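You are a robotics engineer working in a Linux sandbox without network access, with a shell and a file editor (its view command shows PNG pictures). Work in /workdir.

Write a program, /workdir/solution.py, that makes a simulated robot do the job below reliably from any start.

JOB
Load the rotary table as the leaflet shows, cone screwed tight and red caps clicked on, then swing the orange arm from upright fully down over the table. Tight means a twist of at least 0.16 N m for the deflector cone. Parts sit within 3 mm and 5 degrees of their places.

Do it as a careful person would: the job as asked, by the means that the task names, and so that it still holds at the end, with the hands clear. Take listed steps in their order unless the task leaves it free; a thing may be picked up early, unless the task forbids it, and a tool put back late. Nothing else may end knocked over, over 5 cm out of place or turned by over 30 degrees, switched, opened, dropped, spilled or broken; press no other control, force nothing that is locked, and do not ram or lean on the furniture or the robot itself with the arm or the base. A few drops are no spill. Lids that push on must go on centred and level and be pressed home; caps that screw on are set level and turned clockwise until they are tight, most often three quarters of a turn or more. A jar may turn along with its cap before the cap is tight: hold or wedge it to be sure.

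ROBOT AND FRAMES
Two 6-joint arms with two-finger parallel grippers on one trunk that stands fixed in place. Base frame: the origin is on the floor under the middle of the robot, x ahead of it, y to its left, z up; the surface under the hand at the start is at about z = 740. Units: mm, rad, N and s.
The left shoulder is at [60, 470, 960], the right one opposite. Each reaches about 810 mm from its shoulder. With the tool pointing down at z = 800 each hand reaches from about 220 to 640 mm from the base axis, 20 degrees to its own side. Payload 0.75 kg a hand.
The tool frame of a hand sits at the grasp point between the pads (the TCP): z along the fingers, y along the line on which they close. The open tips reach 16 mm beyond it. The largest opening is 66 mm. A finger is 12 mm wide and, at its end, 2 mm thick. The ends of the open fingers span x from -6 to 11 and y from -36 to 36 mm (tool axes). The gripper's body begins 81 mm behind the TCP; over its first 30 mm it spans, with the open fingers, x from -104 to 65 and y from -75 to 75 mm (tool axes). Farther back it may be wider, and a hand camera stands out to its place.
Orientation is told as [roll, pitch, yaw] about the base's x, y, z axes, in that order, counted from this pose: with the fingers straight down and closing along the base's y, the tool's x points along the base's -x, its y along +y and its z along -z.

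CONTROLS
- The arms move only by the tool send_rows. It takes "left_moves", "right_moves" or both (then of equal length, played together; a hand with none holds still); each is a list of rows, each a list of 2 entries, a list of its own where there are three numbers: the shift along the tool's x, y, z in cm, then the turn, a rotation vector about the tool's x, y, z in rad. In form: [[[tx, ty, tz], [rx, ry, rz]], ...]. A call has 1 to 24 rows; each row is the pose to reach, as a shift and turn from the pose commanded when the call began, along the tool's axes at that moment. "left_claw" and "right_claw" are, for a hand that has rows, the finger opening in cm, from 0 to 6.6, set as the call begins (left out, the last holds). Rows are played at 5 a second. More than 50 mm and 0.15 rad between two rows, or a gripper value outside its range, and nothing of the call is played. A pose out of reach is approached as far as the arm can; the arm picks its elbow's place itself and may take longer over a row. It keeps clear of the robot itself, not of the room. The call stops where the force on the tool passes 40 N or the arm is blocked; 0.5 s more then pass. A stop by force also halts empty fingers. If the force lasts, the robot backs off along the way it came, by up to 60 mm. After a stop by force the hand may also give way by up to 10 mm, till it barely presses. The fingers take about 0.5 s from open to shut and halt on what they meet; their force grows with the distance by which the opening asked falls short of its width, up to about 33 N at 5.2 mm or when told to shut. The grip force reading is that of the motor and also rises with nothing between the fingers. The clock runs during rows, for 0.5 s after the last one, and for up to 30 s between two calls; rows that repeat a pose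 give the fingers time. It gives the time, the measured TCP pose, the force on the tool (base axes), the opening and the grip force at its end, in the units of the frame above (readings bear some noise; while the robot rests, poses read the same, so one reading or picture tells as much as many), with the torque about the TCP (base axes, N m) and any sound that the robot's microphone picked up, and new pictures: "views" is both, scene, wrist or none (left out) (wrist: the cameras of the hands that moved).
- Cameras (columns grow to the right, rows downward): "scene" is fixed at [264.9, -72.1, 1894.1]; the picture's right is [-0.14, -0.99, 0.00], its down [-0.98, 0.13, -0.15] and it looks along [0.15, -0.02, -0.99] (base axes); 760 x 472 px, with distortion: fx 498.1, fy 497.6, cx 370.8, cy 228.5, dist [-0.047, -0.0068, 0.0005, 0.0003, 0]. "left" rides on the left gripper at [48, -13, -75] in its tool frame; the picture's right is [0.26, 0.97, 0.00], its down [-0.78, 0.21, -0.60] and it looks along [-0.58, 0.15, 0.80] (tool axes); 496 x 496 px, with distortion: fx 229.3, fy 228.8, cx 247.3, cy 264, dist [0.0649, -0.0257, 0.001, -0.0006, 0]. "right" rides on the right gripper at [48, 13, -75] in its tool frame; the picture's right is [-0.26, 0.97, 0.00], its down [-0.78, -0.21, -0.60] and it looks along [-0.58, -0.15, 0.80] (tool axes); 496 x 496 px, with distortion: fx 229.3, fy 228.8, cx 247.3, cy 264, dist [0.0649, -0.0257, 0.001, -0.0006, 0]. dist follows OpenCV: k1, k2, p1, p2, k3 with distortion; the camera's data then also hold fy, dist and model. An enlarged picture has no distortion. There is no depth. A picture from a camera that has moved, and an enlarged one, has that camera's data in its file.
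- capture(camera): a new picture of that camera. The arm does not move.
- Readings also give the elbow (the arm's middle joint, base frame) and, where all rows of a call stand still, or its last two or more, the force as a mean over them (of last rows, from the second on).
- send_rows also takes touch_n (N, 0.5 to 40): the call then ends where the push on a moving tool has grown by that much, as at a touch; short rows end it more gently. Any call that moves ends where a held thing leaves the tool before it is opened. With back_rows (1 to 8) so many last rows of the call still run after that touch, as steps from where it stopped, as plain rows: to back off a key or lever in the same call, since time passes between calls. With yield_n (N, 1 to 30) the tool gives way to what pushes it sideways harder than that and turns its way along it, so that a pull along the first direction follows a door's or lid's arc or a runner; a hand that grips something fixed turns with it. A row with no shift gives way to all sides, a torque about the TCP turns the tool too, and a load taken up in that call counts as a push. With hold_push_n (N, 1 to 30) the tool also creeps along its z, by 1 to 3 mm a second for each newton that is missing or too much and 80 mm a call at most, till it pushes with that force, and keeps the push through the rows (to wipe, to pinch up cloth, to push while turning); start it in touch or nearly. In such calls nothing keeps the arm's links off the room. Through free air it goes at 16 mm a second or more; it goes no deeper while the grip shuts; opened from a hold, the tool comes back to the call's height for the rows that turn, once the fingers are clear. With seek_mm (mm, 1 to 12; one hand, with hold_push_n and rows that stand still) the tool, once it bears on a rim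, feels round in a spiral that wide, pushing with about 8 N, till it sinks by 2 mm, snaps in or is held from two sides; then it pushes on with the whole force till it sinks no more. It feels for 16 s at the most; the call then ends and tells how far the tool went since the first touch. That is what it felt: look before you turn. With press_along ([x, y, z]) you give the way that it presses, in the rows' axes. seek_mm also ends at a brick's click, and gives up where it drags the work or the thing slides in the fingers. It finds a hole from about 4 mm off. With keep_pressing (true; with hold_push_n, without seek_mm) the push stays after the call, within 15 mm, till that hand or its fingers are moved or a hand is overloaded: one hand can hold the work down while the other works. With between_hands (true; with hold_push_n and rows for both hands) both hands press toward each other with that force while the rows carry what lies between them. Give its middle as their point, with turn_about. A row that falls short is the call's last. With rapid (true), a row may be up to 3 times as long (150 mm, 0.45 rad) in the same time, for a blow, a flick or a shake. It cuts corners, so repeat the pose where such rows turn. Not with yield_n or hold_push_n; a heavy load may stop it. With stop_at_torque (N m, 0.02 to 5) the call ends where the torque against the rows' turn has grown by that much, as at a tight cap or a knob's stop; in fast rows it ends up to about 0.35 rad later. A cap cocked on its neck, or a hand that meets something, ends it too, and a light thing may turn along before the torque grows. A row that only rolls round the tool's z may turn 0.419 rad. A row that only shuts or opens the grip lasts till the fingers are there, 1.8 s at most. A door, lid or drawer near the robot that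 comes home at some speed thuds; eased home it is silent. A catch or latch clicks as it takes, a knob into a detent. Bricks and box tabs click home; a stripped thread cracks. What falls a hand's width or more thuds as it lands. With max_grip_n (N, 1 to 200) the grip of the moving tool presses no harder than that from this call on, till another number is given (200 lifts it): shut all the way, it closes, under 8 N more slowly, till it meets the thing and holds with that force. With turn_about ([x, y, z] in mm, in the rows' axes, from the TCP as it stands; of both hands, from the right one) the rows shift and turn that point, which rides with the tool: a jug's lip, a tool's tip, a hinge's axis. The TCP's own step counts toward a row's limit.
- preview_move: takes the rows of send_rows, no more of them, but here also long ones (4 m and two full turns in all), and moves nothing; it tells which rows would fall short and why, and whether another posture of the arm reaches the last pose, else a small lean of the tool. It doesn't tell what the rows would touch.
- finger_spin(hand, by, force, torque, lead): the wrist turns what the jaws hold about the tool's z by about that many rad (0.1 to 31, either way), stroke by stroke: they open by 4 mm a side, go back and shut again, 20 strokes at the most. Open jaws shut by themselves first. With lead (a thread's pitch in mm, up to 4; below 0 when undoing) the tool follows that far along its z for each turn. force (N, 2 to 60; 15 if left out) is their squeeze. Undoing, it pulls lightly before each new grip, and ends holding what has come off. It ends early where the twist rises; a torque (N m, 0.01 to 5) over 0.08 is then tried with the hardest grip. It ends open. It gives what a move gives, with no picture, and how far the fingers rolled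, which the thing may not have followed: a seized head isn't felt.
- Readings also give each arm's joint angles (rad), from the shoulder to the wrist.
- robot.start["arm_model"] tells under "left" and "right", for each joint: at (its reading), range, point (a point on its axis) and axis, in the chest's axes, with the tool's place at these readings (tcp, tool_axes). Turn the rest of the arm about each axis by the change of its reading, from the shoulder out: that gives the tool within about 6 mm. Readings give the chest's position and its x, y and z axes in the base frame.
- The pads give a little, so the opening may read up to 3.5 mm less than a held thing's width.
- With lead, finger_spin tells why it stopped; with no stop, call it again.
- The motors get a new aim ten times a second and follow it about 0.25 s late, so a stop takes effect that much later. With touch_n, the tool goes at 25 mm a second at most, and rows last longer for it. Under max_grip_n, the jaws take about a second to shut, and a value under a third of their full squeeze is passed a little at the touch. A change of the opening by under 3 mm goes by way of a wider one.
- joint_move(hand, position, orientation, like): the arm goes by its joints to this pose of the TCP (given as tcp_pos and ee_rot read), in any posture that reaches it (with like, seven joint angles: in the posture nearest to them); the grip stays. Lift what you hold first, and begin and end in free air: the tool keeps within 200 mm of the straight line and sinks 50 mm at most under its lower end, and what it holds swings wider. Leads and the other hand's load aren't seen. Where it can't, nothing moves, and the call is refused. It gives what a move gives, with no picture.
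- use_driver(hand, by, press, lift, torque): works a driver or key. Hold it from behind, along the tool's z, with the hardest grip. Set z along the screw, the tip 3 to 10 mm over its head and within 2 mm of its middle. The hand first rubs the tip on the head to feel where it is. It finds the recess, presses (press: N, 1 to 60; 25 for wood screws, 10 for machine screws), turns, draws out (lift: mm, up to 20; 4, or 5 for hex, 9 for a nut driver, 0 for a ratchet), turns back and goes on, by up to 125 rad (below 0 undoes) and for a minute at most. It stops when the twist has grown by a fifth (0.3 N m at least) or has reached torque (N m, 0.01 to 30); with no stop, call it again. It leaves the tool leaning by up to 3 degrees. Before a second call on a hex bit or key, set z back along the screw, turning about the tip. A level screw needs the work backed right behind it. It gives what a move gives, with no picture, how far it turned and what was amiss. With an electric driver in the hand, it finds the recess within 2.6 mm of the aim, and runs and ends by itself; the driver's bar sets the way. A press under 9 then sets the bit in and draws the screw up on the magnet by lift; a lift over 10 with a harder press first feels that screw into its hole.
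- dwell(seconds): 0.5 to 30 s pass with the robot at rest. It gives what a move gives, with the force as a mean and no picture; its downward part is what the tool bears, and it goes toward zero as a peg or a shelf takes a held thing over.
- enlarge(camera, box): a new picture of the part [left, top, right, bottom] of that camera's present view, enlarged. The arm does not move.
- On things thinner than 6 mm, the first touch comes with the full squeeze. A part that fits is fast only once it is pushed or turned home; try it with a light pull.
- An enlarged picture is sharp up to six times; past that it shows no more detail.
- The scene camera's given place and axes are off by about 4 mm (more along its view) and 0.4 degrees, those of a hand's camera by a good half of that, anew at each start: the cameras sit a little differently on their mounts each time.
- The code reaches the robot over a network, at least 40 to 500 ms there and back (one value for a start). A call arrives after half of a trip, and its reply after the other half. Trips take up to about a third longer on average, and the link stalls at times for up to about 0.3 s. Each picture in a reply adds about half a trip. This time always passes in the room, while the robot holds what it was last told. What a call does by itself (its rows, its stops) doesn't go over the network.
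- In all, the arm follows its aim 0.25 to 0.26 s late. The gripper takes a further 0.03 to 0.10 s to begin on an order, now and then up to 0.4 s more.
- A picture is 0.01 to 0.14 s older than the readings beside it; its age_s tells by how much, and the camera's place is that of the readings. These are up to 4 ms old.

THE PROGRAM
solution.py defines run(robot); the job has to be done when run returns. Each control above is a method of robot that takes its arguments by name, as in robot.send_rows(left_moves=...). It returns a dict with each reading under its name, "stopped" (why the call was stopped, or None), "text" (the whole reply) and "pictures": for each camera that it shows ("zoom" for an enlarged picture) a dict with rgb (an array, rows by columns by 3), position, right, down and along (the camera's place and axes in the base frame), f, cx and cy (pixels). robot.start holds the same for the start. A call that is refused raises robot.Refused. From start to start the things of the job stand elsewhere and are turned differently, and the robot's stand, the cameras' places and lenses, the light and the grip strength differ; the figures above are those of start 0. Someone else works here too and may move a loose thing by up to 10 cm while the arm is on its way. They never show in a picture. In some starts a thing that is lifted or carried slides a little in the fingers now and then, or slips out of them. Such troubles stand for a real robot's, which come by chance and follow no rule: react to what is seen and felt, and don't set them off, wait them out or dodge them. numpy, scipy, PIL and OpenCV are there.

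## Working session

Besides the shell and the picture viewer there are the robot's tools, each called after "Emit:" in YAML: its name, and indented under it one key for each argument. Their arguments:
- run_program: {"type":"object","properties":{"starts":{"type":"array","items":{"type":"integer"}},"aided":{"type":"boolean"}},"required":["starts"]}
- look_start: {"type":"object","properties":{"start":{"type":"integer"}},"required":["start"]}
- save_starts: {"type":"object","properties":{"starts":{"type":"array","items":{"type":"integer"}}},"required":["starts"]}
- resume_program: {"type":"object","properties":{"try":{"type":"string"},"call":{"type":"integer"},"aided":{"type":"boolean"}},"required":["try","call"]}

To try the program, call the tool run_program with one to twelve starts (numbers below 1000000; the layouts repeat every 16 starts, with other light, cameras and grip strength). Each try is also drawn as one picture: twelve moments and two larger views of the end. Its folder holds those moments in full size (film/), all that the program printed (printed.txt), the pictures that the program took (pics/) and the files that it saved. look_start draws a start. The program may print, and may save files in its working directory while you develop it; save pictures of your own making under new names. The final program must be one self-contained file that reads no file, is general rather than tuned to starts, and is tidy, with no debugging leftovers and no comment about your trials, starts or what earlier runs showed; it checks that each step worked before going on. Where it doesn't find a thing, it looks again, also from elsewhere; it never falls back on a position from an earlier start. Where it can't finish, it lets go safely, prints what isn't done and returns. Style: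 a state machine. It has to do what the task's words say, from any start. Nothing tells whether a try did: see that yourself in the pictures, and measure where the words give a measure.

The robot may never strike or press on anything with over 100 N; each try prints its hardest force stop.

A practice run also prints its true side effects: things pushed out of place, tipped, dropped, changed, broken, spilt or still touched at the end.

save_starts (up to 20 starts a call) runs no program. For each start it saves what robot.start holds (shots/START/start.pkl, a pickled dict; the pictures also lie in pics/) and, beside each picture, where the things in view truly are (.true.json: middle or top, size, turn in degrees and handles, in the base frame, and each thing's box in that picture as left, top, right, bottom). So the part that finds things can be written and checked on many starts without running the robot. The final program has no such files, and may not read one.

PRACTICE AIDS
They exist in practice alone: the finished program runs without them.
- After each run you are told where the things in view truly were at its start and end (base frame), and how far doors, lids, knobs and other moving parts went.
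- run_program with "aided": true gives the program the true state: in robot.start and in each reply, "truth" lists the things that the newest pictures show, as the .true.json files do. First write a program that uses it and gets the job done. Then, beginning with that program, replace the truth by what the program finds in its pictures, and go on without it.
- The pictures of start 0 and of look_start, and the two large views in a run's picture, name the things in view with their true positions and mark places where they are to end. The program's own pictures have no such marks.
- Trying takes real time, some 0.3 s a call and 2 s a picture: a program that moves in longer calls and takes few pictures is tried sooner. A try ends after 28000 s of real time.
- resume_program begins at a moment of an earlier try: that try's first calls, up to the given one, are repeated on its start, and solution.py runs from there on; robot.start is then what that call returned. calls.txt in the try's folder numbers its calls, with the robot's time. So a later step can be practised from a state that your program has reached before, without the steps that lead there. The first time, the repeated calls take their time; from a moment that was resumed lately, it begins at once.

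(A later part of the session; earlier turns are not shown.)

```bash
cd /workdir; cat src/90_job.py
```

```text
# ---------------------------------------------------------------- the job

MOST_TROUBLES = 30
MOST_MOVES = 90
MOST_ATTEMPTS = 4
MOST_SECONDS = 6000
AIR_FLOOR = BENCH_Z + 20.0


class Job:
    """The state machine. Each state is a method that returns the next state, or None at the end."""

    def __init__(self, robot):
        self.link = Link(robot)
        self.overhead = Overhead(self.link)
        self.arms = [Arm(self.link, side) for side in ("right", "left")]
        self.world = self.planner = None
        self.arm = None  # the arm that is out of its park
        self.move = None  # what it is about
        self.held = None  # the pose of the part in its tool frame
        self.reach = None  # where it takes or leaves that part
        self.way_out = None  # the tool pose to back off to, while the hand is among things
        self.slot = None  # where the part is being put
        self.attempts, self.misses = 0, []  # at putting it there, and where it touched down in vain
        self.looks, self.moves, self.troubles = 0, 0, 0
        self.first_areas = []  # the overhead pictures of the workplace before anything was touched
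        self.spots, self.squares = [], []  # those still to be searched from the hands
        self.stuck = False  # whether all has been done that can be with the parts that are known
        self.inspected = 0  # how many steps have been seen to be done
        self.tight = False
        self.lever = 0.0

    def step(self, state):
        try:
            return state()
        except Trouble as trouble:
            print(f"{state.__name__}: {trouble}")
            self.troubles += 1
            if state == self.give_up:
                return self.report
            return self.give_up if self.troubles > MOST_TROUBLES else self.recover

    # Helpers

    def use(self, arm):
        """Parks the arm that is out, unless it is this one."""
        if self.arm not in (None, arm):
            travel(self.arm, self.world.obstacles(floor=AIR_FLOOR), PARK[self.arm.side], FULL_OPENING)
        self.arm = arm

    def go(self, arm, q, opening):
        self.use(arm)
        travel(arm, self.world.obstacles(floor=AIR_FLOOR), q, opening)

    def bring_eye(self, points):
        """Brings a hand to where its camera sees the points. False if none can get there."""
        obstacles = self.world.obstacles(floor=BENCH_Z + 40)
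        self.looks += 1
        choices = [(share - np.linalg.norm(arm.tool(q)[:3, 3] - points.mean(0)) / 800 + 0.1 * (arm is self.arm), arm, q)
                   for arm in self.planner.arms
                   for q, share in islice(viewpoints(arm, points, obstacles, self.world.bulk, self.looks), 40)]
        if choices:
            self.go(*max(choices, key=lambda choice: choice[0])[1:], FULL_OPENING)
        return bool(choices)

    def back_off(self):
        if self.way_out is not None:
            way_out, self.way_out = self.way_out, None
            self.arm.move(way_out, rest=1)

    def leave(self):
        """Lets go of the part and backs off."""
        self.arm.let_go(self.reach.opening)
        self.held = None
        self.back_off()

    def look_at_held(self, points=()):
        """Sees that the part is still in the fingers, and how. The picture also shows the points."""
        arm, shape = self.arm, self.move.part.shape
        if not holds(arm, self.move.grip.width):
            raise Trouble(f"the {shape.name} has left the fingers")
        view = arm.look(np.vstack([spread_out(apply(arm.tool() @ self.held, shape.cloud[::3]), 10.0), *points]), 3.0)
        seen = in_hand(view, shape, self.held)
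        self.held = self.held if seen is None else seen
        return view

    def cone(self):
        return next((part for part in self.world.parts if part.shape is CONE and part.slot), None)

    # Finding things

    def prepare(self):
        for arm in self.arms:
            arm.jump(PARK[arm.side])
        world = World(self.overhead.find_table([arm.lens for arm in self.arms]))
        self.overhead.find_fixtures(world, 16)
        self.first_areas = self.overhead.areas(world)
        find_parts(world, self.first_areas)
        world.mark_border()
        self.world, self.planner = world, Planner(world, [])
        self.squares = search_squares(world, self.overhead.eye[:3, 3])
        return self.calibrate

    def calibrate(self):
        for arm in self.arms[::-1]:
            if arm not in self.planner.arms:
                self.use(arm)
                if calibrate(arm, self.world):
                    self.planner.arms.append(arm)
        if not self.planner.arms:
            raise Trouble("no hand has seen the rotary table")
        return self.choose

    def survey(self):
        """From overhead: forgets the things that are gone from their places and seeks those that are missing."""
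        world = self.world
        self.use(None)
        areas = self.overhead.areas(world)
        views = [view for view, _, _ in areas]
        unmoved = {fixture: placed for fixture, placed in world.fixtures.items()
                   if any((support(view, fixture.outline, placed, 2.0) or 0) > LEAST_SCORE for view in views)}
        if len(unmoved) < len(world.fixtures):
            world.set_fixtures(unmoved)
            self.overhead.find_fixtures(world, 32)
        for part in world.loose():
            if is_gone(part, views, world):
                world.parts.remove(part)
        find_parts(world, areas)
        self.spots = novelties(world, areas, self.first_areas)
        self.squares, self.stuck = search_squares(world, self.overhead.eye[:3, 3], self.stuck), False
        return self.choose

    def verify(self):
        """From a hand: looks again at a find that is in doubt."""
        world = self.world
        part = world.doubtful()[0]
        seen = self.bring_eye(part.cloud) and locate(self.arm, world, part)
        if seen:
            world.replace(part, seen)
        else:
            world.parts.remove(part)
            world.refuted.append(part)
        return self.choose

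    def hunt(self):
        """From a hand: seeks the missing parts, however they lie, at the next spot that has changed."""
        world, spot = self.world, self.spots.pop(0)
        if self.bring_eye(spot + circle(22)):
            view = self.arm.look(spot + box((-55, 55), (-55, 55), (-15, 45)).corners)
            adopt(world, [part for shape in world.missing() for part in search_askew(view, world, shape, spot)])
        return self.choose

    def sweep(self):
        """From a hand: searches the next square for the missing parts."""
        middle, points = self.squares.pop(0)
        if self.bring_eye(points):
            view = self.arm.look(middle + box((-SQUARE - 20, SQUARE + 20), (-SQUARE - 20, SQUARE + 20), (0, 30)).corners)
            find_parts(self.world, [(view, middle, (SQUARE, SQUARE))])
        return self.choose

    def inspect(self):
        """From overhead: sees that the parts of the last step are all in their places. In doubt a hand looks too."""
        world = self.world
        self.use(None)
        view = self.overhead.look(apply(world.table, circle(135)))
        for part in [part for part in world.parts if part.slot in world.steps[self.inspected]]:
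            if is_gone(part, [view], world) and self.bring_eye(part.cloud) and not on_slot(self.arm, world, part, part.slot):
                print(f"inspect: the {part.shape.name} has left its place")
                world.parts.remove(part)
                return self.survey
        self.inspected += 1
        return self.choose

    def choose(self):
        self.move = self.slot = None
        if self.cone() and not self.tight:
            return self.screw
        if self.inspected < self.world.steps_done():
            return self.inspect
        if not self.world.open_slots():
            return self.swing
        if self.link.readings["time"] > MOST_SECONDS:
            return self.give_up
        if self.world.doubtful():
            return self.verify
        if self.world.missing() and (self.spots or self.squares):
            return self.hunt if self.spots else self.sweep
        self.moves += 1
        self.move = self.planner.next_move() if self.moves <= MOST_MOVES else None
        if not self.move:
            for notes in (self.world.refuted, self.world.blocked, self.planner.settled):
                notes.clear()
            self.stuck, self.troubles = True, self.troubles + MOST_TROUBLES // 3
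            raise Trouble("none of the parts that are due can be found and taken")
        return self.approach

    # Moving a part

    def approach(self):
        """Goes over the part and looks at it closely."""
        move, world = self.move, self.world
        self.go(move.arm, move.pick.hover, move.pick.opening)
        part, seen = move.part, locate(move.arm, world, move.part)
        if seen is None:
            print(f"approach: the {part.shape.name} is not where it was seen")
            self.planner.setbacks.append(move.grip)
            world.parts.remove(part)
            return self.survey
        world.replace(part, seen)
        tool = aligned(move.pick.tool, part.placed, seen.placed, part.shape.middle)
        change = np.linalg.norm(apply(tool, PINCH) - apply(move.pick.tool, PINCH)) + 20 * gap(tool, move.pick.tool)[1]
        if move.arm.joints(tool) is None or change > 8:
            return self.choose
        room = room_along(move.arm, world.around(seen, seen.placed), tool, move.pick.away, move.pick.opening, -9)
        if change > 1.5 and room < min(move.pick.room, LEAST_ROOM) - 1:
            return self.choose
        move.part, self.reach = seen, Reach(move.arm, tool, move.pick.away, move.pick.opening, room, move.pick.cost)
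        return self.pick

    def pick(self):
        arm, part, reach = self.arm, self.move.part, self.reach
        self.way_out, self.attempts = shifted(reach.tool, reach.away), 0
        self.world.blocked.append(reach.tool)  # it stays there if the pick fails
        close_on(arm, reach.tool, reach.away, self.move.grip.width)
        self.world.blocked.pop()
        self.held = pinched(part.shape, inverse(arm.tool()) @ part.placed)
        self.back_off()
        return self.push if self.move.push else self.carry

    def push(self):
        """Pushes a part with the arbor that is held, aiming by a look at both. After that the part has to be found anew."""
        arm, world, push, width = self.arm, self.world, self.move.push, self.move.grip.width
        obstacles, lift = world.obstacles(self.move.part, floor=AIR_FLOOR), PUSH_RISE * UP
        travel(arm, obstacles, arm.joints(shifted(push.tools[0], lift)), width, ARBOR.hull.moved(self.held))
        self.look_at_held()
        seen = locate(arm, world, push.part, Part(ARBOR, arm.tool() @ self.held).solids) or push.part
        error = (seen.middle - push.part.middle) * [1, 1, 0] + (push.tools[0] @ (push.grip.held - self.held))[:3, 3]
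        world.parts.remove(push.part)
        obstacles = world.obstacles(self.move.part, floor=world.floor(seen.middle))
        for share in (1.0, 0.7, 0.4, 0.0):
            start, end = (shifted(tool, share * error) for tool in push.tools)
            room = leeway(arm, obstacles, (start, end), lift, width, ARBOR.hull.moved(self.held))
            note("push", error, share, room, push.shift)
            if room > -0.5 and (1 - share) * np.linalg.norm(error) < 4:
                self.way_out = shifted(start, lift)
                arm.come_to(self.way_out, shifted(start, 0.5 * lift), point=self.held[:3, 3], slack=np.array([1.5, 1.5, 6.0]))
                arm.come_to(start, point=self.held[:3, 3], slack=2.0, speed=40.0)
                note("at", (arm.tool() @ self.held - start @ self.held)[:3, 3])
                self.way_out = shifted(blend(start, end, 0.8), lift)
                arm.move(end, speed=20.0, rest=1)
                note("at", (arm.tool() @ self.held - end @ self.held)[:3, 3])
                self.back_off()
                break
        return self.carry

    def carry(self):
        arm, part, width = self.arm, self.move.part, self.move.grip.width
        slots = [slot for slot in self.world.open_slots() if slot.shape is part.shape] if self.move.slot.guide else [self.move.slot]
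        place = self.planner.best_place(arm, part, self.held, width, slots if self.attempts < MOST_ATTEMPTS else [])
        if not place:
            self.planner.setbacks.append(self.move.grip)
            return self.put_back
        _, slot, reach = place
        if slot not in slots:
            self.planner.setbacks.append(self.move.grip)
        self.slot = None
        travel(arm, self.world.obstacles(part, floor=AIR_FLOOR), reach.hover, width, part.shape.hull.moved(self.held))
        self.slot, self.reach, self.misses = slot, reach, []
        return self.aim

    def aim(self):
        """Looks at the part in the fingers, and at its slot, and sets the aim by both."""
        arm, shape, slot, reach = self.arm, self.move.part.shape, self.slot, self.reach
        view = self.look_at_held(apply(slot.guide.placed, circle(30)) if slot.guide else ())
        offset = table_offset(view, self.world, slot, Part(shape, view.tool @ self.held)) if slot.guide else 0
        tool = aligned(reach.tool, reach.tool @ self.held, shifted(slot.placed, offset))
        distance, angle = gap(tool, reach.tool)
        if angle > 0.12 or distance > 9 or arm.joints(tool) is None:
            self.moves += 1
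            return self.carry if self.moves <= MOST_MOVES else self.give_up
        self.reach = Reach(arm, tool, reach.away, reach.opening, reach.room, reach.cost)
        return self.place

    def place(self):
        arm, slot, reach = self.arm, self.slot, self.reach
        self.way_out = shifted(reach.tool, reach.away)
        self.attempts += 1
        if not slot.guide:
            set_down(arm, reach.tool, self.held)
        elif not insert(arm, slot, reach.tool, self.held, self.misses):
            print(f"place: the {slot.shape.name} did not go home")
            self.back_off()
            return self.aim if self.attempts < MOST_ATTEMPTS else self.carry
        self.leave()
        return self.check

    def put_back(self):
        """Returns a part for which there is no place to where it came from."""
        part = self.move.part
        self.slot, self.reach = Slot(part.shape, part.placed), self.move.pick
        travel(self.arm, self.world.obstacles(part, floor=AIR_FLOOR), self.reach.hover, self.arm.width, part.shape.hull.moved(self.held))
        return self.place

    def check(self):
        """Looks at the part that was let go. One that is not home counts as loose."""
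        slot, part = self.slot, Part(self.slot.shape, self.slot.placed, SURE_SCORE)
        self.world.replace(self.move.part, part)
        self.move.part, self.slot = part, None
        seen = on_slot(self.arm, self.world, part, slot) if slot.guide else None
        if seen and ("snap" in self.link.heard if slot.shape is CAP else abs(seen.placed[2, 3] - slot.placed[2, 3]) < 2.5):
            part.slot = slot
            return self.choose
        seen = seen or locate(self.arm, self.world, part)
        if slot.guide or not seen:
            print(f"check: the {slot.shape.name} is not where it was put")
        if not seen:
            self.world.parts.remove(part)
            return self.survey
        self.world.replace(part, seen)
        return self.survey if self.move.push else self.choose

    # The cone and the lever

    def screw(self):
        cone, table = self.cone(), self.world.table
        height = cone.placed[2, 3] - DISC_Z
        tools = [(wound_back(arm, table, height + PICK_RISE), arm) for arm in self.planner.arms if wound_back(arm, table, HUB_TOP) is not None]
        hover, arm = next((found for found in tools if found[0] is not None), (None, None))
        if arm is None:
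            raise Trouble("no arm reaches over the cone")
        self.go(arm, arm.joints(hover), SCREW_OPENING)
        self.way_out = hover
        tighten(arm, table, height)
        self.way_out = pose(arm.tool()[:3, :3], hover[:3, 3])
        self.back_off()
        seen = on_slot(arm, self.world, cone, cone.slot)
        if seen is None or seen.placed[2, 3] > DISC_Z + HUB_TOP + 2:
            raise Trouble("the cone is not screwed down")
        cone.placed, self.tight, self.inspected = table @ pose(None, HUB_TOP * UP), True, 1
        return self.choose

    def swing(self):
        plans = [(*plan, arm) for arm in self.planner.arms if (plan := plan_swing(arm, self.world, self.lever))]
        if not plans:
            raise Trouble("no arm can swing the orange arm")
        _, tools, arm = min(plans, key=lambda plan: plan[0])
        ways_out = [shifted(tool, -60 * tool[:3, 2]) for tool in tools]
        self.go(arm, arm.joints(ways_out[0]), LEVER_OPENING)
        self.way_out = ways_out[0]
        close_on(arm, tools[0], -60 * tools[0][:3, 2], 2 * HANDLE.radius, 18.0)
        arm.follow([arm.joints(tool) for tool in tools[1:]], 60.0, rest=2)
        note("swung", arm.link.readings["stopped"], arm.read("force"), arm.width, apply(inverse(self.world.lever(np.pi / 2)) @ arm.tool(), PINCH))
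        self.way_out = shifted(arm.tool(), -60 * arm.tool()[:3, 2])
        arm.let_go(LEVER_OPENING)
        self.back_off()
        return self.gauge

    def gauge(self):
        """Measures how far down the lever is, from the hand or else from overhead."""
        angle = lever_angle(self.arm.look(), self.world)
        self.world.clouds["lever"] = np.vstack([apply(self.world.lever(a), LEVER_CLOUD)
                                                for a in (np.linspace(0, np.pi / 2, 9) if angle is None else [angle])])
        if angle is None:
            self.use(None)
            angle = lever_angle(self.overhead.look(self.world.clouds["lever"]), self.world)
        if angle is None:
            raise Trouble("the orange arm is not to be seen")
        self.lever, self.world.clouds["lever"] = angle, apply(self.world.lever(angle), LEVER_CLOUD)
        if angle < LEVER_DOWN:
            raise Trouble("the orange arm is not fully down")
        return self.finish

    # Ways to end, or to go on after trouble

    def recover(self):
        if self.world is None:
            return self.prepare
        if self.move:
            self.planner.setbacks.append(self.move.grip)
        if self.held is not None and not holds(self.arm, self.move.grip.width):
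            self.held = None
        if self.held is None and self.arm and self.arm.opening == 0:
            self.arm.let_go(max(self.arm.width + 10, self.reach.opening if self.move else 0))
        self.back_off()
        if self.held is not None:
            self.attempts += 1
            return self.carry
        if not self.planner.arms:
            return self.calibrate
        return self.check if self.slot else self.survey if self.world.open_slots() else self.choose

    def give_up(self):
        """Sets down what is held, lets go and draws back."""
        if self.world and self.held is not None and holds(self.arm, self.move.grip.width):
            self.back_off()
            self.attempts = MOST_ATTEMPTS
            state = self.carry
            while self.held is not None and state != self.give_up:
                state = state()
        if self.arm:
            self.arm.let_go(self.arm.width + 10)
            self.back_off()
        return self.finish

    def finish(self):
        try:
            self.use(None)
        except Trouble as trouble:
            print(f"finish: {trouble}")
        return self.report

    def report(self):
        placed = [part.shape for part in self.world.parts if part.slot] if self.world else []
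        undone = [f"{count - placed.count(shape)} of {count} {shape.name} not in place"
                  for shape, count in NEEDED.items() if placed.count(shape) < count]
        undone += ["cone not screwed tight"] * (not self.tight) + ["orange arm not swung down"] * (not self.lever >= LEVER_DOWN)
        print("Not done: " + "; ".join(undone) if undone else "The table is loaded and the orange arm is down.")


def run(robot):
    job = Job(robot)
    state = job.prepare
    while state:
        state = job.step(state)
```

```bash
cd /workdir; cat src/20_edges.py src/30_things.py
```

```text
# ---------------------------------------------------------------- pictures and edge fitting


class View:
    """A picture with its lens; eye is the camera's pose as the robot reports it."""

    def __init__(self, picture):
        self.rgb = np.asarray(picture["rgb"]).astype(np.float32)
        self.size = np.array(self.rgb.shape[1::-1])
        self.focal = np.array([picture["f"], picture.get("fy", picture["f"])], float)
        self.centre = np.array([picture["cx"], picture["cy"]], float)
        self.dist = np.array(picture.get("dist", np.zeros(5)), float)
        axes = np.array([picture["right"], picture["down"], picture["along"]], float).T
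        self.eye = pose(rot(rotvec(axes)), picture["position"])
        self.layers = {}
        self.fingers = []  # hulls, in the camera's axes, of the fingers that are in the picture
        self.free = np.ones(self.rgb.shape[:2], np.float32)  # 0 where known things account for the picture

    def pixels(self, points):
        """Pixels of points given in the camera's axes."""
        xy = points[..., :2] / np.maximum(points[..., 2:], 1.0)
        if self.dist.any():
            k1, k2, p1, p2, k3 = self.dist
            x, y = xy[..., 0], xy[..., 1]
            r2 = np.minimum(x * x + y * y, 2.8)
            gain = 1 + r2 * (k1 + r2 * (k2 + r2 * k3))
            xy = np.stack([x * gain + 2 * p1 * x * y + p2 * (r2 + 2 * x * x),
                           y * gain + p1 * (r2 + 2 * y * y) + 2 * p2 * x * y], -1)
        return xy * self.focal + self.centre

    def rays(self, pixels):
        """Directions, in the camera's axes, of the given pixels."""
        pixels = np.atleast_2d(np.asarray(pixels, float))
        rays = np.c_[(pixels - self.centre) / self.focal, np.ones(len(pixels))]
        for _ in range(8 if self.dist.any() else 0):
            rays[:, :2] += (pixels - self.pixels(rays)) / self.focal
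        return rays

    def inside(self, pixels, margin=0):
        return ((pixels >= margin) & (pixels <= self.size - 1 - margin)).all(-1)

    def layer(self, name):
        """The picture as one of the quantities in which edges are sought."""
        if name not in self.layers:
            if name == "tone":
                image = 40 * np.log(self.rgb + 25)
            else:
                red, green, blue = np.moveaxis(self.rgb, 2, 0)
                image = {"blue": blue - red, "yellow": (red + green) / 2 - blue,
                         "red": red - (green + blue) / 2}[name]
                image = 60 * image / (self.rgb.max(2) + 25)
            self.layers[name] = cv2.GaussianBlur(image, (0, 0), 0.6)
        return self.layers[name]

    def slants(self, shrink):
        """The direction of the edge at each pixel of the shrunk picture, as cosine and sine of twice its angle."""
        if shrink not in self.layers:
            image = cv2.resize(self.layer("tone"), None, fx=1 / shrink, fy=1 / shrink, interpolation=cv2.INTER_AREA)
            x, y = (cv2.Sobel(image, cv2.CV_32F, *order) / 8 for order in ((1, 0), (0, 1)))
            xx, yy, xy = (x * x).mean(2), (y * y).mean(2), (x * y).mean(2)
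            shading = sum(g * cv2.GaussianBlur(g, (0, 0), 1.5) for g in (x, y)).mean(2)
            sharp = np.clip(3 - 3 * shading / (xx + yy + 1e-6), 0, 1)
            total = xx + yy + 0.3 + 3 * np.median(xx + yy) + 0.12 * cv2.dilate(xx + yy, np.ones((3, 3)))
            self.layers[shrink] = cv2.GaussianBlur(np.dstack([xx - yy, 2 * xy]) * (sharp / total)[..., None], (0, 0), 0.6)
        return self.layers[shrink]

    def free_slants(self, shrink):
        if ("free", shrink) not in self.layers:
            slants = self.slants(shrink)
            free = cv2.resize(self.free, slants.shape[1::-1], interpolation=cv2.INTER_AREA)
            self.layers["free", shrink] = slants * free[..., None]
        return self.layers["free", shrink]

    def blotted(self, bodies, strokes=()):
        """A copy in which these convex bodies and strokes of world points count as accounted for."""
        view = copy(self)
        view.free = self.free.copy()
        view.layers = {name: layer for name, layer in self.layers.items() if not isinstance(name, tuple)}
        for points, solid in [(points, True) for points in bodies] + [(points, False) for points in strokes]:
            points = apply(inverse(self.eye), points)
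            points = points[points[:, 2] > 0.55 * np.linalg.norm(points, axis=1)]
            if len(points) < 2:
                continue
            pixels = np.round(self.pixels(points)).astype(np.int32)
            width = int(np.clip(2.5 * self.focal[0] / points[:, 2].mean(), 2, 40))
            if solid:
                pixels = cv2.convexHull(pixels)
                cv2.fillConvexPoly(view.free, pixels, 0)
            cv2.polylines(view.free, [pixels], len(pixels) > 2, 0, width)
        return view


def sample(image, pixels):
    pixels = pixels.astype(np.float32)
    return cv2.remap(image, pixels[..., 0], pixels[..., 1], cv2.INTER_LINEAR,
                     borderMode=cv2.BORDER_REPLICATE)


class Hull:
    """A convex body, kept as its corners and its faces' planes."""

    def __init__(self, corners, planes=None):
        self.corners = np.asarray(corners, float)
        if planes is None:
            planes = np.unique(ConvexHull(self.corners).equations.round(5), axis=0)
        self.planes = planes

    def moved(self, t):
        return Hull(apply(t, self.corners), self.planes @ inverse(t))

    def distance(self, points):
        return (points @ self.planes[:, :3].T + self.planes[:, 3]).max(-1)

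    def hides(self, eye, points, margin=0.0):
        """Which of the points lie behind or in the body, seen from the eye."""
        start = self.planes[:, :3] @ eye + self.planes[:, 3] - margin
        slope = (points - eye) @ self.planes[:, :3].T
        cut = -start / np.where(np.abs(slope) < 1e-9, 1e-9, slope)
        enter = np.where(slope < 0, cut, 0).max(1)
        return enter < np.where(slope < 0, 1, cut).min(1, initial=1)


def box(x, y, z):
    return Hull([(a, b, c) for a in x for b in y for c in z])


def circle(radius, z=0.0, count=12, phase=0.0):
    angle = phase + np.arange(count) * 2 * np.pi / count
    return np.c_[radius * np.cos(angle), radius * np.sin(angle), np.full(count, z)]


def drum(radius, low, high):
    return Hull(np.vstack([circle(radius * 1.02, low), circle(radius * 1.02, high)]))


class Edges:
    """Points on a thing's edges, each with a tangent, a layer to look in and a sense.

    Sense 1 says that the layer rises towards the side given by `across`; 0 leaves it open.
    """

    def __init__(self, points, tangents, across=None, sense=0, layer="tone", weight=1.0):
        count = len(points)
        self.points, self.tangents = np.asarray(points, float), np.asarray(tangents, float)
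        self.across = np.zeros((count, 3)) if across is None else np.asarray(across, float)
        self.sense = np.broadcast_to(sense, count)
        self.layer = np.broadcast_to(layer, count)
        self.weight = np.broadcast_to(weight, count)

    def fields(self):
        return self.points, self.tangents, self.across, self.sense, self.layer, self.weight

    def only(self, keep):
        return Edges(*(field[keep] for field in self.fields()))

    def moved(self, t):
        turn = t[:3, :3].T
        return Edges(apply(t, self.points), self.tangents @ turn, self.across @ turn,
                     self.sense, self.layer, self.weight)

    @staticmethod
    def join(items):
        return Edges(*(np.concatenate(f) for f in zip(*(item.fields() for item in items))))


def rim(radius, z, step, **look):
    points = circle(radius, z, max(12, int(2 * np.pi * radius / step)))
    outward = unit(points * [1, 1, 0])
    return Edges(points, np.cross(UP, outward), outward, **look)


def line(a, b, step, across=(0, 0, 0), **look):
    a, b = np.asarray(a, float), np.asarray(b, float)
    count = max(1, int(round(np.linalg.norm(b - a) / step)))
    points = a + (np.arange(count)[:, None] + 0.5) / count * (b - a)
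    return Edges(points, np.tile(unit(b - a), (count, 1)), np.tile(across, (count, 1)), **look)


def in_picture(view, edges, placed, hulls=(), margin=3):
    """The edges that the camera sees, in its axes, with their pixels and normals."""
    edges = edges.moved(placed)
    pixels = view.pixels(edges.points)
    keep = view.inside(pixels, margin) & (edges.points[:, 2] > 10)
    for hull in hulls:
        keep &= ~hull.hides(np.zeros(3), edges.points, 0.8)
    edges, pixels = edges.only(keep), pixels[keep]
    tangents = view.pixels(edges.points + 0.1 * edges.tangents) - pixels
    stretch = 10 * np.linalg.norm(tangents, axis=1) * edges.points[:, 2] / view.focal[0]
    edges.weight = edges.weight * np.minimum(stretch + 0.05, 1)
    normals = unit(tangents)[:, ::-1] * [1, -1]
    side = ((view.pixels(edges.points + 0.1 * edges.across) - pixels) * normals).sum(1)
    return edges, pixels, normals * np.where(side < 0, -1, 1)[:, None]


def find_edges(view, edges, pixels, normals, reach):
    """For each edge point, the offset along its normal to the picture's edge, and its contrast."""
    steps = np.arange(-reach - 1.5, reach + 1.6, 0.5)
    spots = pixels[:, None] + steps[None, :, None] * normals[:, None]
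    along = (normals[:, ::-1] * [1, -1])[:, None]
    slope = np.zeros((len(pixels), len(steps) - 4))
    for name in set(edges.layer):
        rows = edges.layer == name
        profile = sum(sample(view.layer(name), spots[rows] + k * along[rows]) for k in (-1, 0, 1)) / 3
        change = (profile[:, 4:] - profile[:, :-4]) / 2
        sense = edges.sense[rows, None]
        if change.ndim == 3:
            signed = change.mean(2) * sense
            change = np.where(signed >= 0, np.sqrt((change ** 2).mean(2)), signed)
        else:
            change = np.where(sense == 0, np.abs(change), change * sense)
        slope[rows] = change
    before, here, after = slope[:, :-2], slope[:, 1:-1], slope[:, 2:]
    where = steps[3:-3]
    peaks = np.where((here >= before) & (here > after), np.maximum(here, 0), 0)
    best = (np.sqrt(peaks) * np.exp(-0.5 * (where / (0.8 * reach)) ** 2)).argmax(1)
    pick = np.arange(len(best)), best
    bend = np.minimum(before[pick] - 2 * here[pick] + after[pick], -1e-6)
    return where[best] + np.clip(0.25 * (before[pick] - after[pick]) / bend, -0.3, 0.3), peaks[pick]


class Fit:
    """A thing's pose in the camera's axes, and how well the picture bears it out."""

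    def __init__(self, placed, share=0.0, count=0, spread=None):
        self.placed, self.share, self.count = placed, share, count
        self.spread = np.eye(6) * 1e6 if spread is None else spread


def fit_edges(view, outline, placed, sigma, reaches, hulls=(), prior=None):
    """Moves a pose until the edges outline(eye) lie on those of the picture.

    sigma tells how far the pose may be from the prior: three shifts and three turns, in its axes.
    """
    prior = placed if prior is None else prior
    stiffness = np.diag(1 / np.asarray(sigma, float) ** 2)
    for reach in reaches:
        edges, pixels, normals = in_picture(view, outline(inverse(placed)[:3, 3]), placed, hulls)
        if len(pixels) < 12:
            return Fit(placed)
        offset, contrast = find_edges(view, edges, pixels, normals, reach)
        trust = edges.weight * contrast ** 2 / (contrast ** 2 + 1.0)
        axes, arms = prior[:3, :3].T, edges.points - placed[:3, 3]
        motions = [np.broadcast_to(a, arms.shape) for a in axes] + [np.cross(a, arms) for a in axes]
        slopes = np.stack([((view.pixels(edges.points + 1e-3 * m) - pixels) * normals).sum(1)
                           for m in motions], 1) * 1e3
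        away = np.r_[axes @ (placed[:3, 3] - prior[:3, 3]), axes @ rotvec(placed[:3, :3] @ axes)]
        step, noise = np.zeros(6), max(0.5, 0.25 * reach)
        for scale in (2.5, 1.5, 1.0, 1.0):
            weight = trust / (1 + ((offset - slopes @ step) / (scale * noise)) ** 2) ** 2 / noise ** 2
            weight = weight * min(0.5, 60 / len(weight))
            normal = slopes.T @ (slopes * weight[:, None]) + stiffness
            step = np.linalg.solve(normal, slopes.T @ (weight * offset) - stiffness @ away)
        placed = pose(rot(step[3:] @ axes) @ placed[:3, :3], placed[:3, 3] + step[:3] @ axes)
    agree = trust * np.exp(-0.5 * ((offset - slopes @ step) / 0.7) ** 2)
    return Fit(placed, agree.sum() / edges.weight.sum(), agree.sum(), np.linalg.inv(normal))


def doubled(normals):
    return np.c_[normals[:, 0] ** 2 - normals[:, 1] ** 2, 2 * normals[:, 0] * normals[:, 1]]


def slide(view, outline, start, span, grain, hulls=(), count=1, axes=np.eye(3)[:2]):
    """Slides a thing along two axes, up to span from a world pose; its best places as (score, pose).

    grain is the size in mm of the finest detail that is heeded.
    """
    placed = inverse(view.eye) @ start
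    edges, pixels, normals = in_picture(view, outline(inverse(placed)[:3, 3]), placed, hulls, -150)
    if len(pixels) < 12:
        return []
    anchor = edges.points.mean(0)
    shrink = max(1, int(round(grain * view.focal[0] / anchor[2])))
    slants = view.free_slants(shrink)
    level = np.array([view.pixels(anchor + axis) for axis in axes @ view.eye[:3, :3]]) - view.pixels(anchor)
    reach = np.minimum(np.ceil(span * np.abs(level).sum(0) / shrink), 400).astype(int) + 1
    cells = np.round((pixels + 0.5) / shrink - 0.5).astype(int)
    low, size = cells.min(0), np.ptp(cells, axis=0) + 1
    kernel = np.zeros((size[1], size[0], 2), np.float32)
    np.add.at(kernel, tuple((cells - low).T[::-1]), doubled(normals) * (edges.weight / edges.weight.sum())[:, None])
    window = cv2.warpAffine(slants, np.c_[np.eye(2), reach - low], (size + 2 * reach).tolist(), flags=cv2.INTER_NEAREST)
    score = cv2.matchTemplate(window, kernel, cv2.TM_CCORR)
    rows, columns = np.nonzero((score >= cv2.dilate(score, np.ones((5, 5)))) & (score > 0.05))
    shifts = (np.c_[columns, rows] - reach) * shrink @ np.linalg.inv(level)
    values = score[rows, columns] * (np.abs(shifts).max(1, initial=0) <= span)
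    return [(values[k], shifted(start, shifts[k] @ axes)) for k in np.argsort(-values)[:count] if values[k] > 0]


def support(view, outline, placed, grain, hulls=()):
    """How well the picture's edges run along those of a thing at a world pose, from 0 to 1.

    Edges of all directions and on all sides have to agree. None where too little of the thing is in sight.
    """
    placed = inverse(view.eye) @ placed
    whole = outline(inverse(placed)[:3, 3])
    edges, pixels, normals = in_picture(view, whole, placed, hulls)
    if len(pixels) < 12:
        return None
    weights = edges.weight * sample(view.free, pixels[None])[0]
    share = len(pixels) / len(whole.points) * weights.sum() / edges.weight.sum()
    if share < 0.25:
        return None
    shrink = max(1, int(round(grain * view.focal[0] / edges.points[:, 2].mean())))
    slants = sample(view.slants(shrink), ((pixels + 0.5) / shrink - 0.5)[None])[0]
    directions = doubled(normals)
    _, cell = np.unique(np.round(pixels / (2 * shrink)) @ [1, 4096], return_inverse=True)
    weights = weights / np.maximum(np.bincount(cell, weights)[cell], 1.5)
    weights = weights / np.sqrt(np.maximum(directions @ directions.T, 0) ** 2 @ weights + 1e-6)
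    agreement, compass = (slants * directions).sum(1) * weights, circle(1, 0, 8)[:, :2].T
    groups = (np.ones((len(pixels), 1)), np.maximum(directions @ compass, 0),
              1.0 * ((pixels - np.average(pixels, 0, weights)) @ compass > 0))
    return np.mean([(agreement @ group / (weights @ group + 1e-6)).min() for group in groups]) * share ** 0.3
# ---------------------------------------------------------------- the things that stay where they are

BENCH_Z = 740.0


def box_cloud(x, y, z, step=7.0):
    """Points on the sides and top of a box."""
    ticks = [np.linspace(a, b, int(np.ceil((b - a) / step)) + 1) for a, b in (x, y, z)]
    grid = np.stack(np.meshgrid(*ticks), -1).reshape(-1, 3)
    return grid[np.isin(grid[:, 0], x) | np.isin(grid[:, 1], y) | (grid[:, 2] == z[1])]


def drum_cloud(radius, low, high, step=4.0):
    count = max(8, int(2 * np.pi * radius / step))
    wall = [circle(radius, z, count) for z in np.linspace(low, high, int(np.ceil((high - low) / 8)) + 1)]
    lid = [circle(r, high, max(1, int(2 * np.pi * r / 12))) for r in np.arange(0, radius - 4, 12.0)]
    return np.vstack(wall + lid)


def frame(corners, step, **look):
    corners = np.asarray(corners, float)
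    return Edges.join([line(a, b, step, unit((a + b) / 2 - corners.mean(0)), **look)
                       for a, b in zip(corners, np.roll(corners, -1, 0))])


def rectangle(x, y, z, step, **look):
    return frame([(x, y, z), (-x, y, z), (-x, -y, z), (x, -y, z)], step, **look)


# The rotary table's frame sits on top of the disc, in the middle, with x towards the orange arm's post.
DISC_Z = BENCH_Z + 48.0
DISC_RADIUS = 110.0
SOCKETS = circle(78.0, 0.0, 6, np.pi / 6)
RING_COLOUR = ["blue", "yellow"] * 3
RING_RADII = {"blue": (26.1, 29.15), "yellow": (16.5, 20.1)}
SOCKET_TOP = 18.0
HUB_TOP = 12.0
THREAD_TOP = 15.2
STUD_TOP = 22.0
HINGE = np.array([140.0, 0.0, 120.0])
RINGS = Edges.join([rim(radius, 0.0, 3.0, sense=sense, layer=colour).moved(pose(None, place))
                    for place, colour in zip(SOCKETS, RING_COLOUR)
                    for radius, sense in zip(RING_RADII[colour], (1, -1))])
PLATE, PLATE_TOP = (114.5, 124.5), -36.0
BOLTS = np.array([(x, y, PLATE_TOP) for x in (-104, 104) for y in (-114, 114)])
TABLE_KNOBS = ([drum(12.0, 0.0, SOCKET_TOP).moved(pose(None, place)) for place in SOCKETS] + [drum(14.0, 0.0, HUB_TOP)]
               + [drum(6.5, 0.0, 7.0).moved(pose(None, place)) for place in BOLTS])
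TABLE_BULK = [Hull(np.vstack([circle(DISC_RADIUS, z, 32) for z in (-20, -1.5)])), box((121, 162), (-23, 23), (-40, 138)),
              box((128, 152), (-12, 12), (138, 317))]
TABLE_STROKES = ([rectangle(*PLATE, z, 4.0).points for z in (-48, PLATE_TOP)]
                 + [rectangle(27, 40, z, 4.0).points + [141, 0, 0] for z in (-48, PLATE_TOP)]
                 + [circle(DISC_RADIUS, 0, 150)]
                 + [circle(radius, 0, 60) + place for place, colour in zip(SOCKETS, RING_COLOUR) for radius in RING_RADII[colour]])
TABLE_CLOUD = np.vstack([rectangle(PLATE[0] - k, PLATE[1] - k, PLATE_TOP, 3.0 + k / 2).points for k in (0, 6)]
                        + [drum_cloud(DISC_RADIUS, -22, 0, 5.0), box_cloud((114, 168), (-40, 40), (PLATE_TOP, PLATE_TOP), 4.0),
                           box_cloud((121.5, 160.5), (-22, 22), (PLATE_TOP, 139), 5.0), box_cloud((132, 148), (-30, 30), (112, 128)),
                           drum_cloud(14, 6, HUB_TOP), drum_cloud(4, 16, STUD_TOP)]
                        + [drum_cloud(12, 10, SOCKET_TOP) + place for place in SOCKETS]
                        + [drum_cloud(6.5, 7, 7) + place for place in BOLTS])
# The orange arm, the lever for short, with its nozzle and hose; its frame sits on the hinge with z up the bar.
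BAR_CLOUD = np.vstack([box_cloud((-12, 12), (-12, 12), (0, 157)), box_cloud((-44, -12), (-8, 8), (132, 148)),
                       box_cloud((12, 42), (-4, 4), (40, 148), 10.0)])
LEVER_CLOUD = np.vstack([BAR_CLOUD, drum_cloud(11, 157, 197)])


class Fixture:
    """A tray, rack or stand. half is half its length and width, floor the height at which parts lie on it."""

    def __init__(self, name, edges, cloud, half, floor, knobs=(), bulk=()):
        self.name, self.edges, self.cloud, self.half, self.floor = name, edges, cloud, half, floor
        self.knobs, self.bulk = knobs, bulk
        self.strokes = [] if bulk else [rectangle(half[0] - k, half[1] - k, z, 4.0).points for k, z in ((0, 0), (1.5, 9))]

    def outline(self, eye):
        return self.edges


def tray(name, x, y):
    edges = Edges.join([rectangle(x - inset, y - inset, 10, 5.0, sense=sense) for inset, sense in ((0.2, -1), (2.8, 1))])
    return Fixture(name, edges, np.vstack([rectangle(x - k, y - k, 11, 2.5).points for k in (0, 3)]), (x, y), 4.0)


def rack():
    places = [pose(None, [x, y, 0]) for x in (-26, 26) for y in (-52, 0, 52)]
    edges = Edges.join([rectangle(54, 80, 8, 5.0)] + [rim(9, 26, 5.0).moved(t) for t in places])
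    cloud = np.vstack([rectangle(54, 80, 8, 3.0).points] + [apply(t, drum_cloud(9, 16, 26)) for t in places])
    return Fixture("rack", edges, cloud, (54, 80), 8.0, [drum(9, 8, 26).moved(t) for t in places])


def leaflet():
    corners = np.array([(0, 210, 1), (140, 210, 270), (140, -210, 270), (0, -210, 1)], float)
    cloud = np.vstack([line(a, a * [1, -1, 1], 8.0).points for a in np.linspace(corners[0], corners[1], 26)])
    return Fixture("leaflet", frame(corners, 6.0), cloud, (0, 0), 0.0,
                   bulk=[Hull(np.vstack([corners, [(200, 210, 0), (200, -210, 0)]]))])


FIXTURES = [leaflet(), tray("blue tray", 85, 130), rack(), tray("steel tray", 65, 105)]
```

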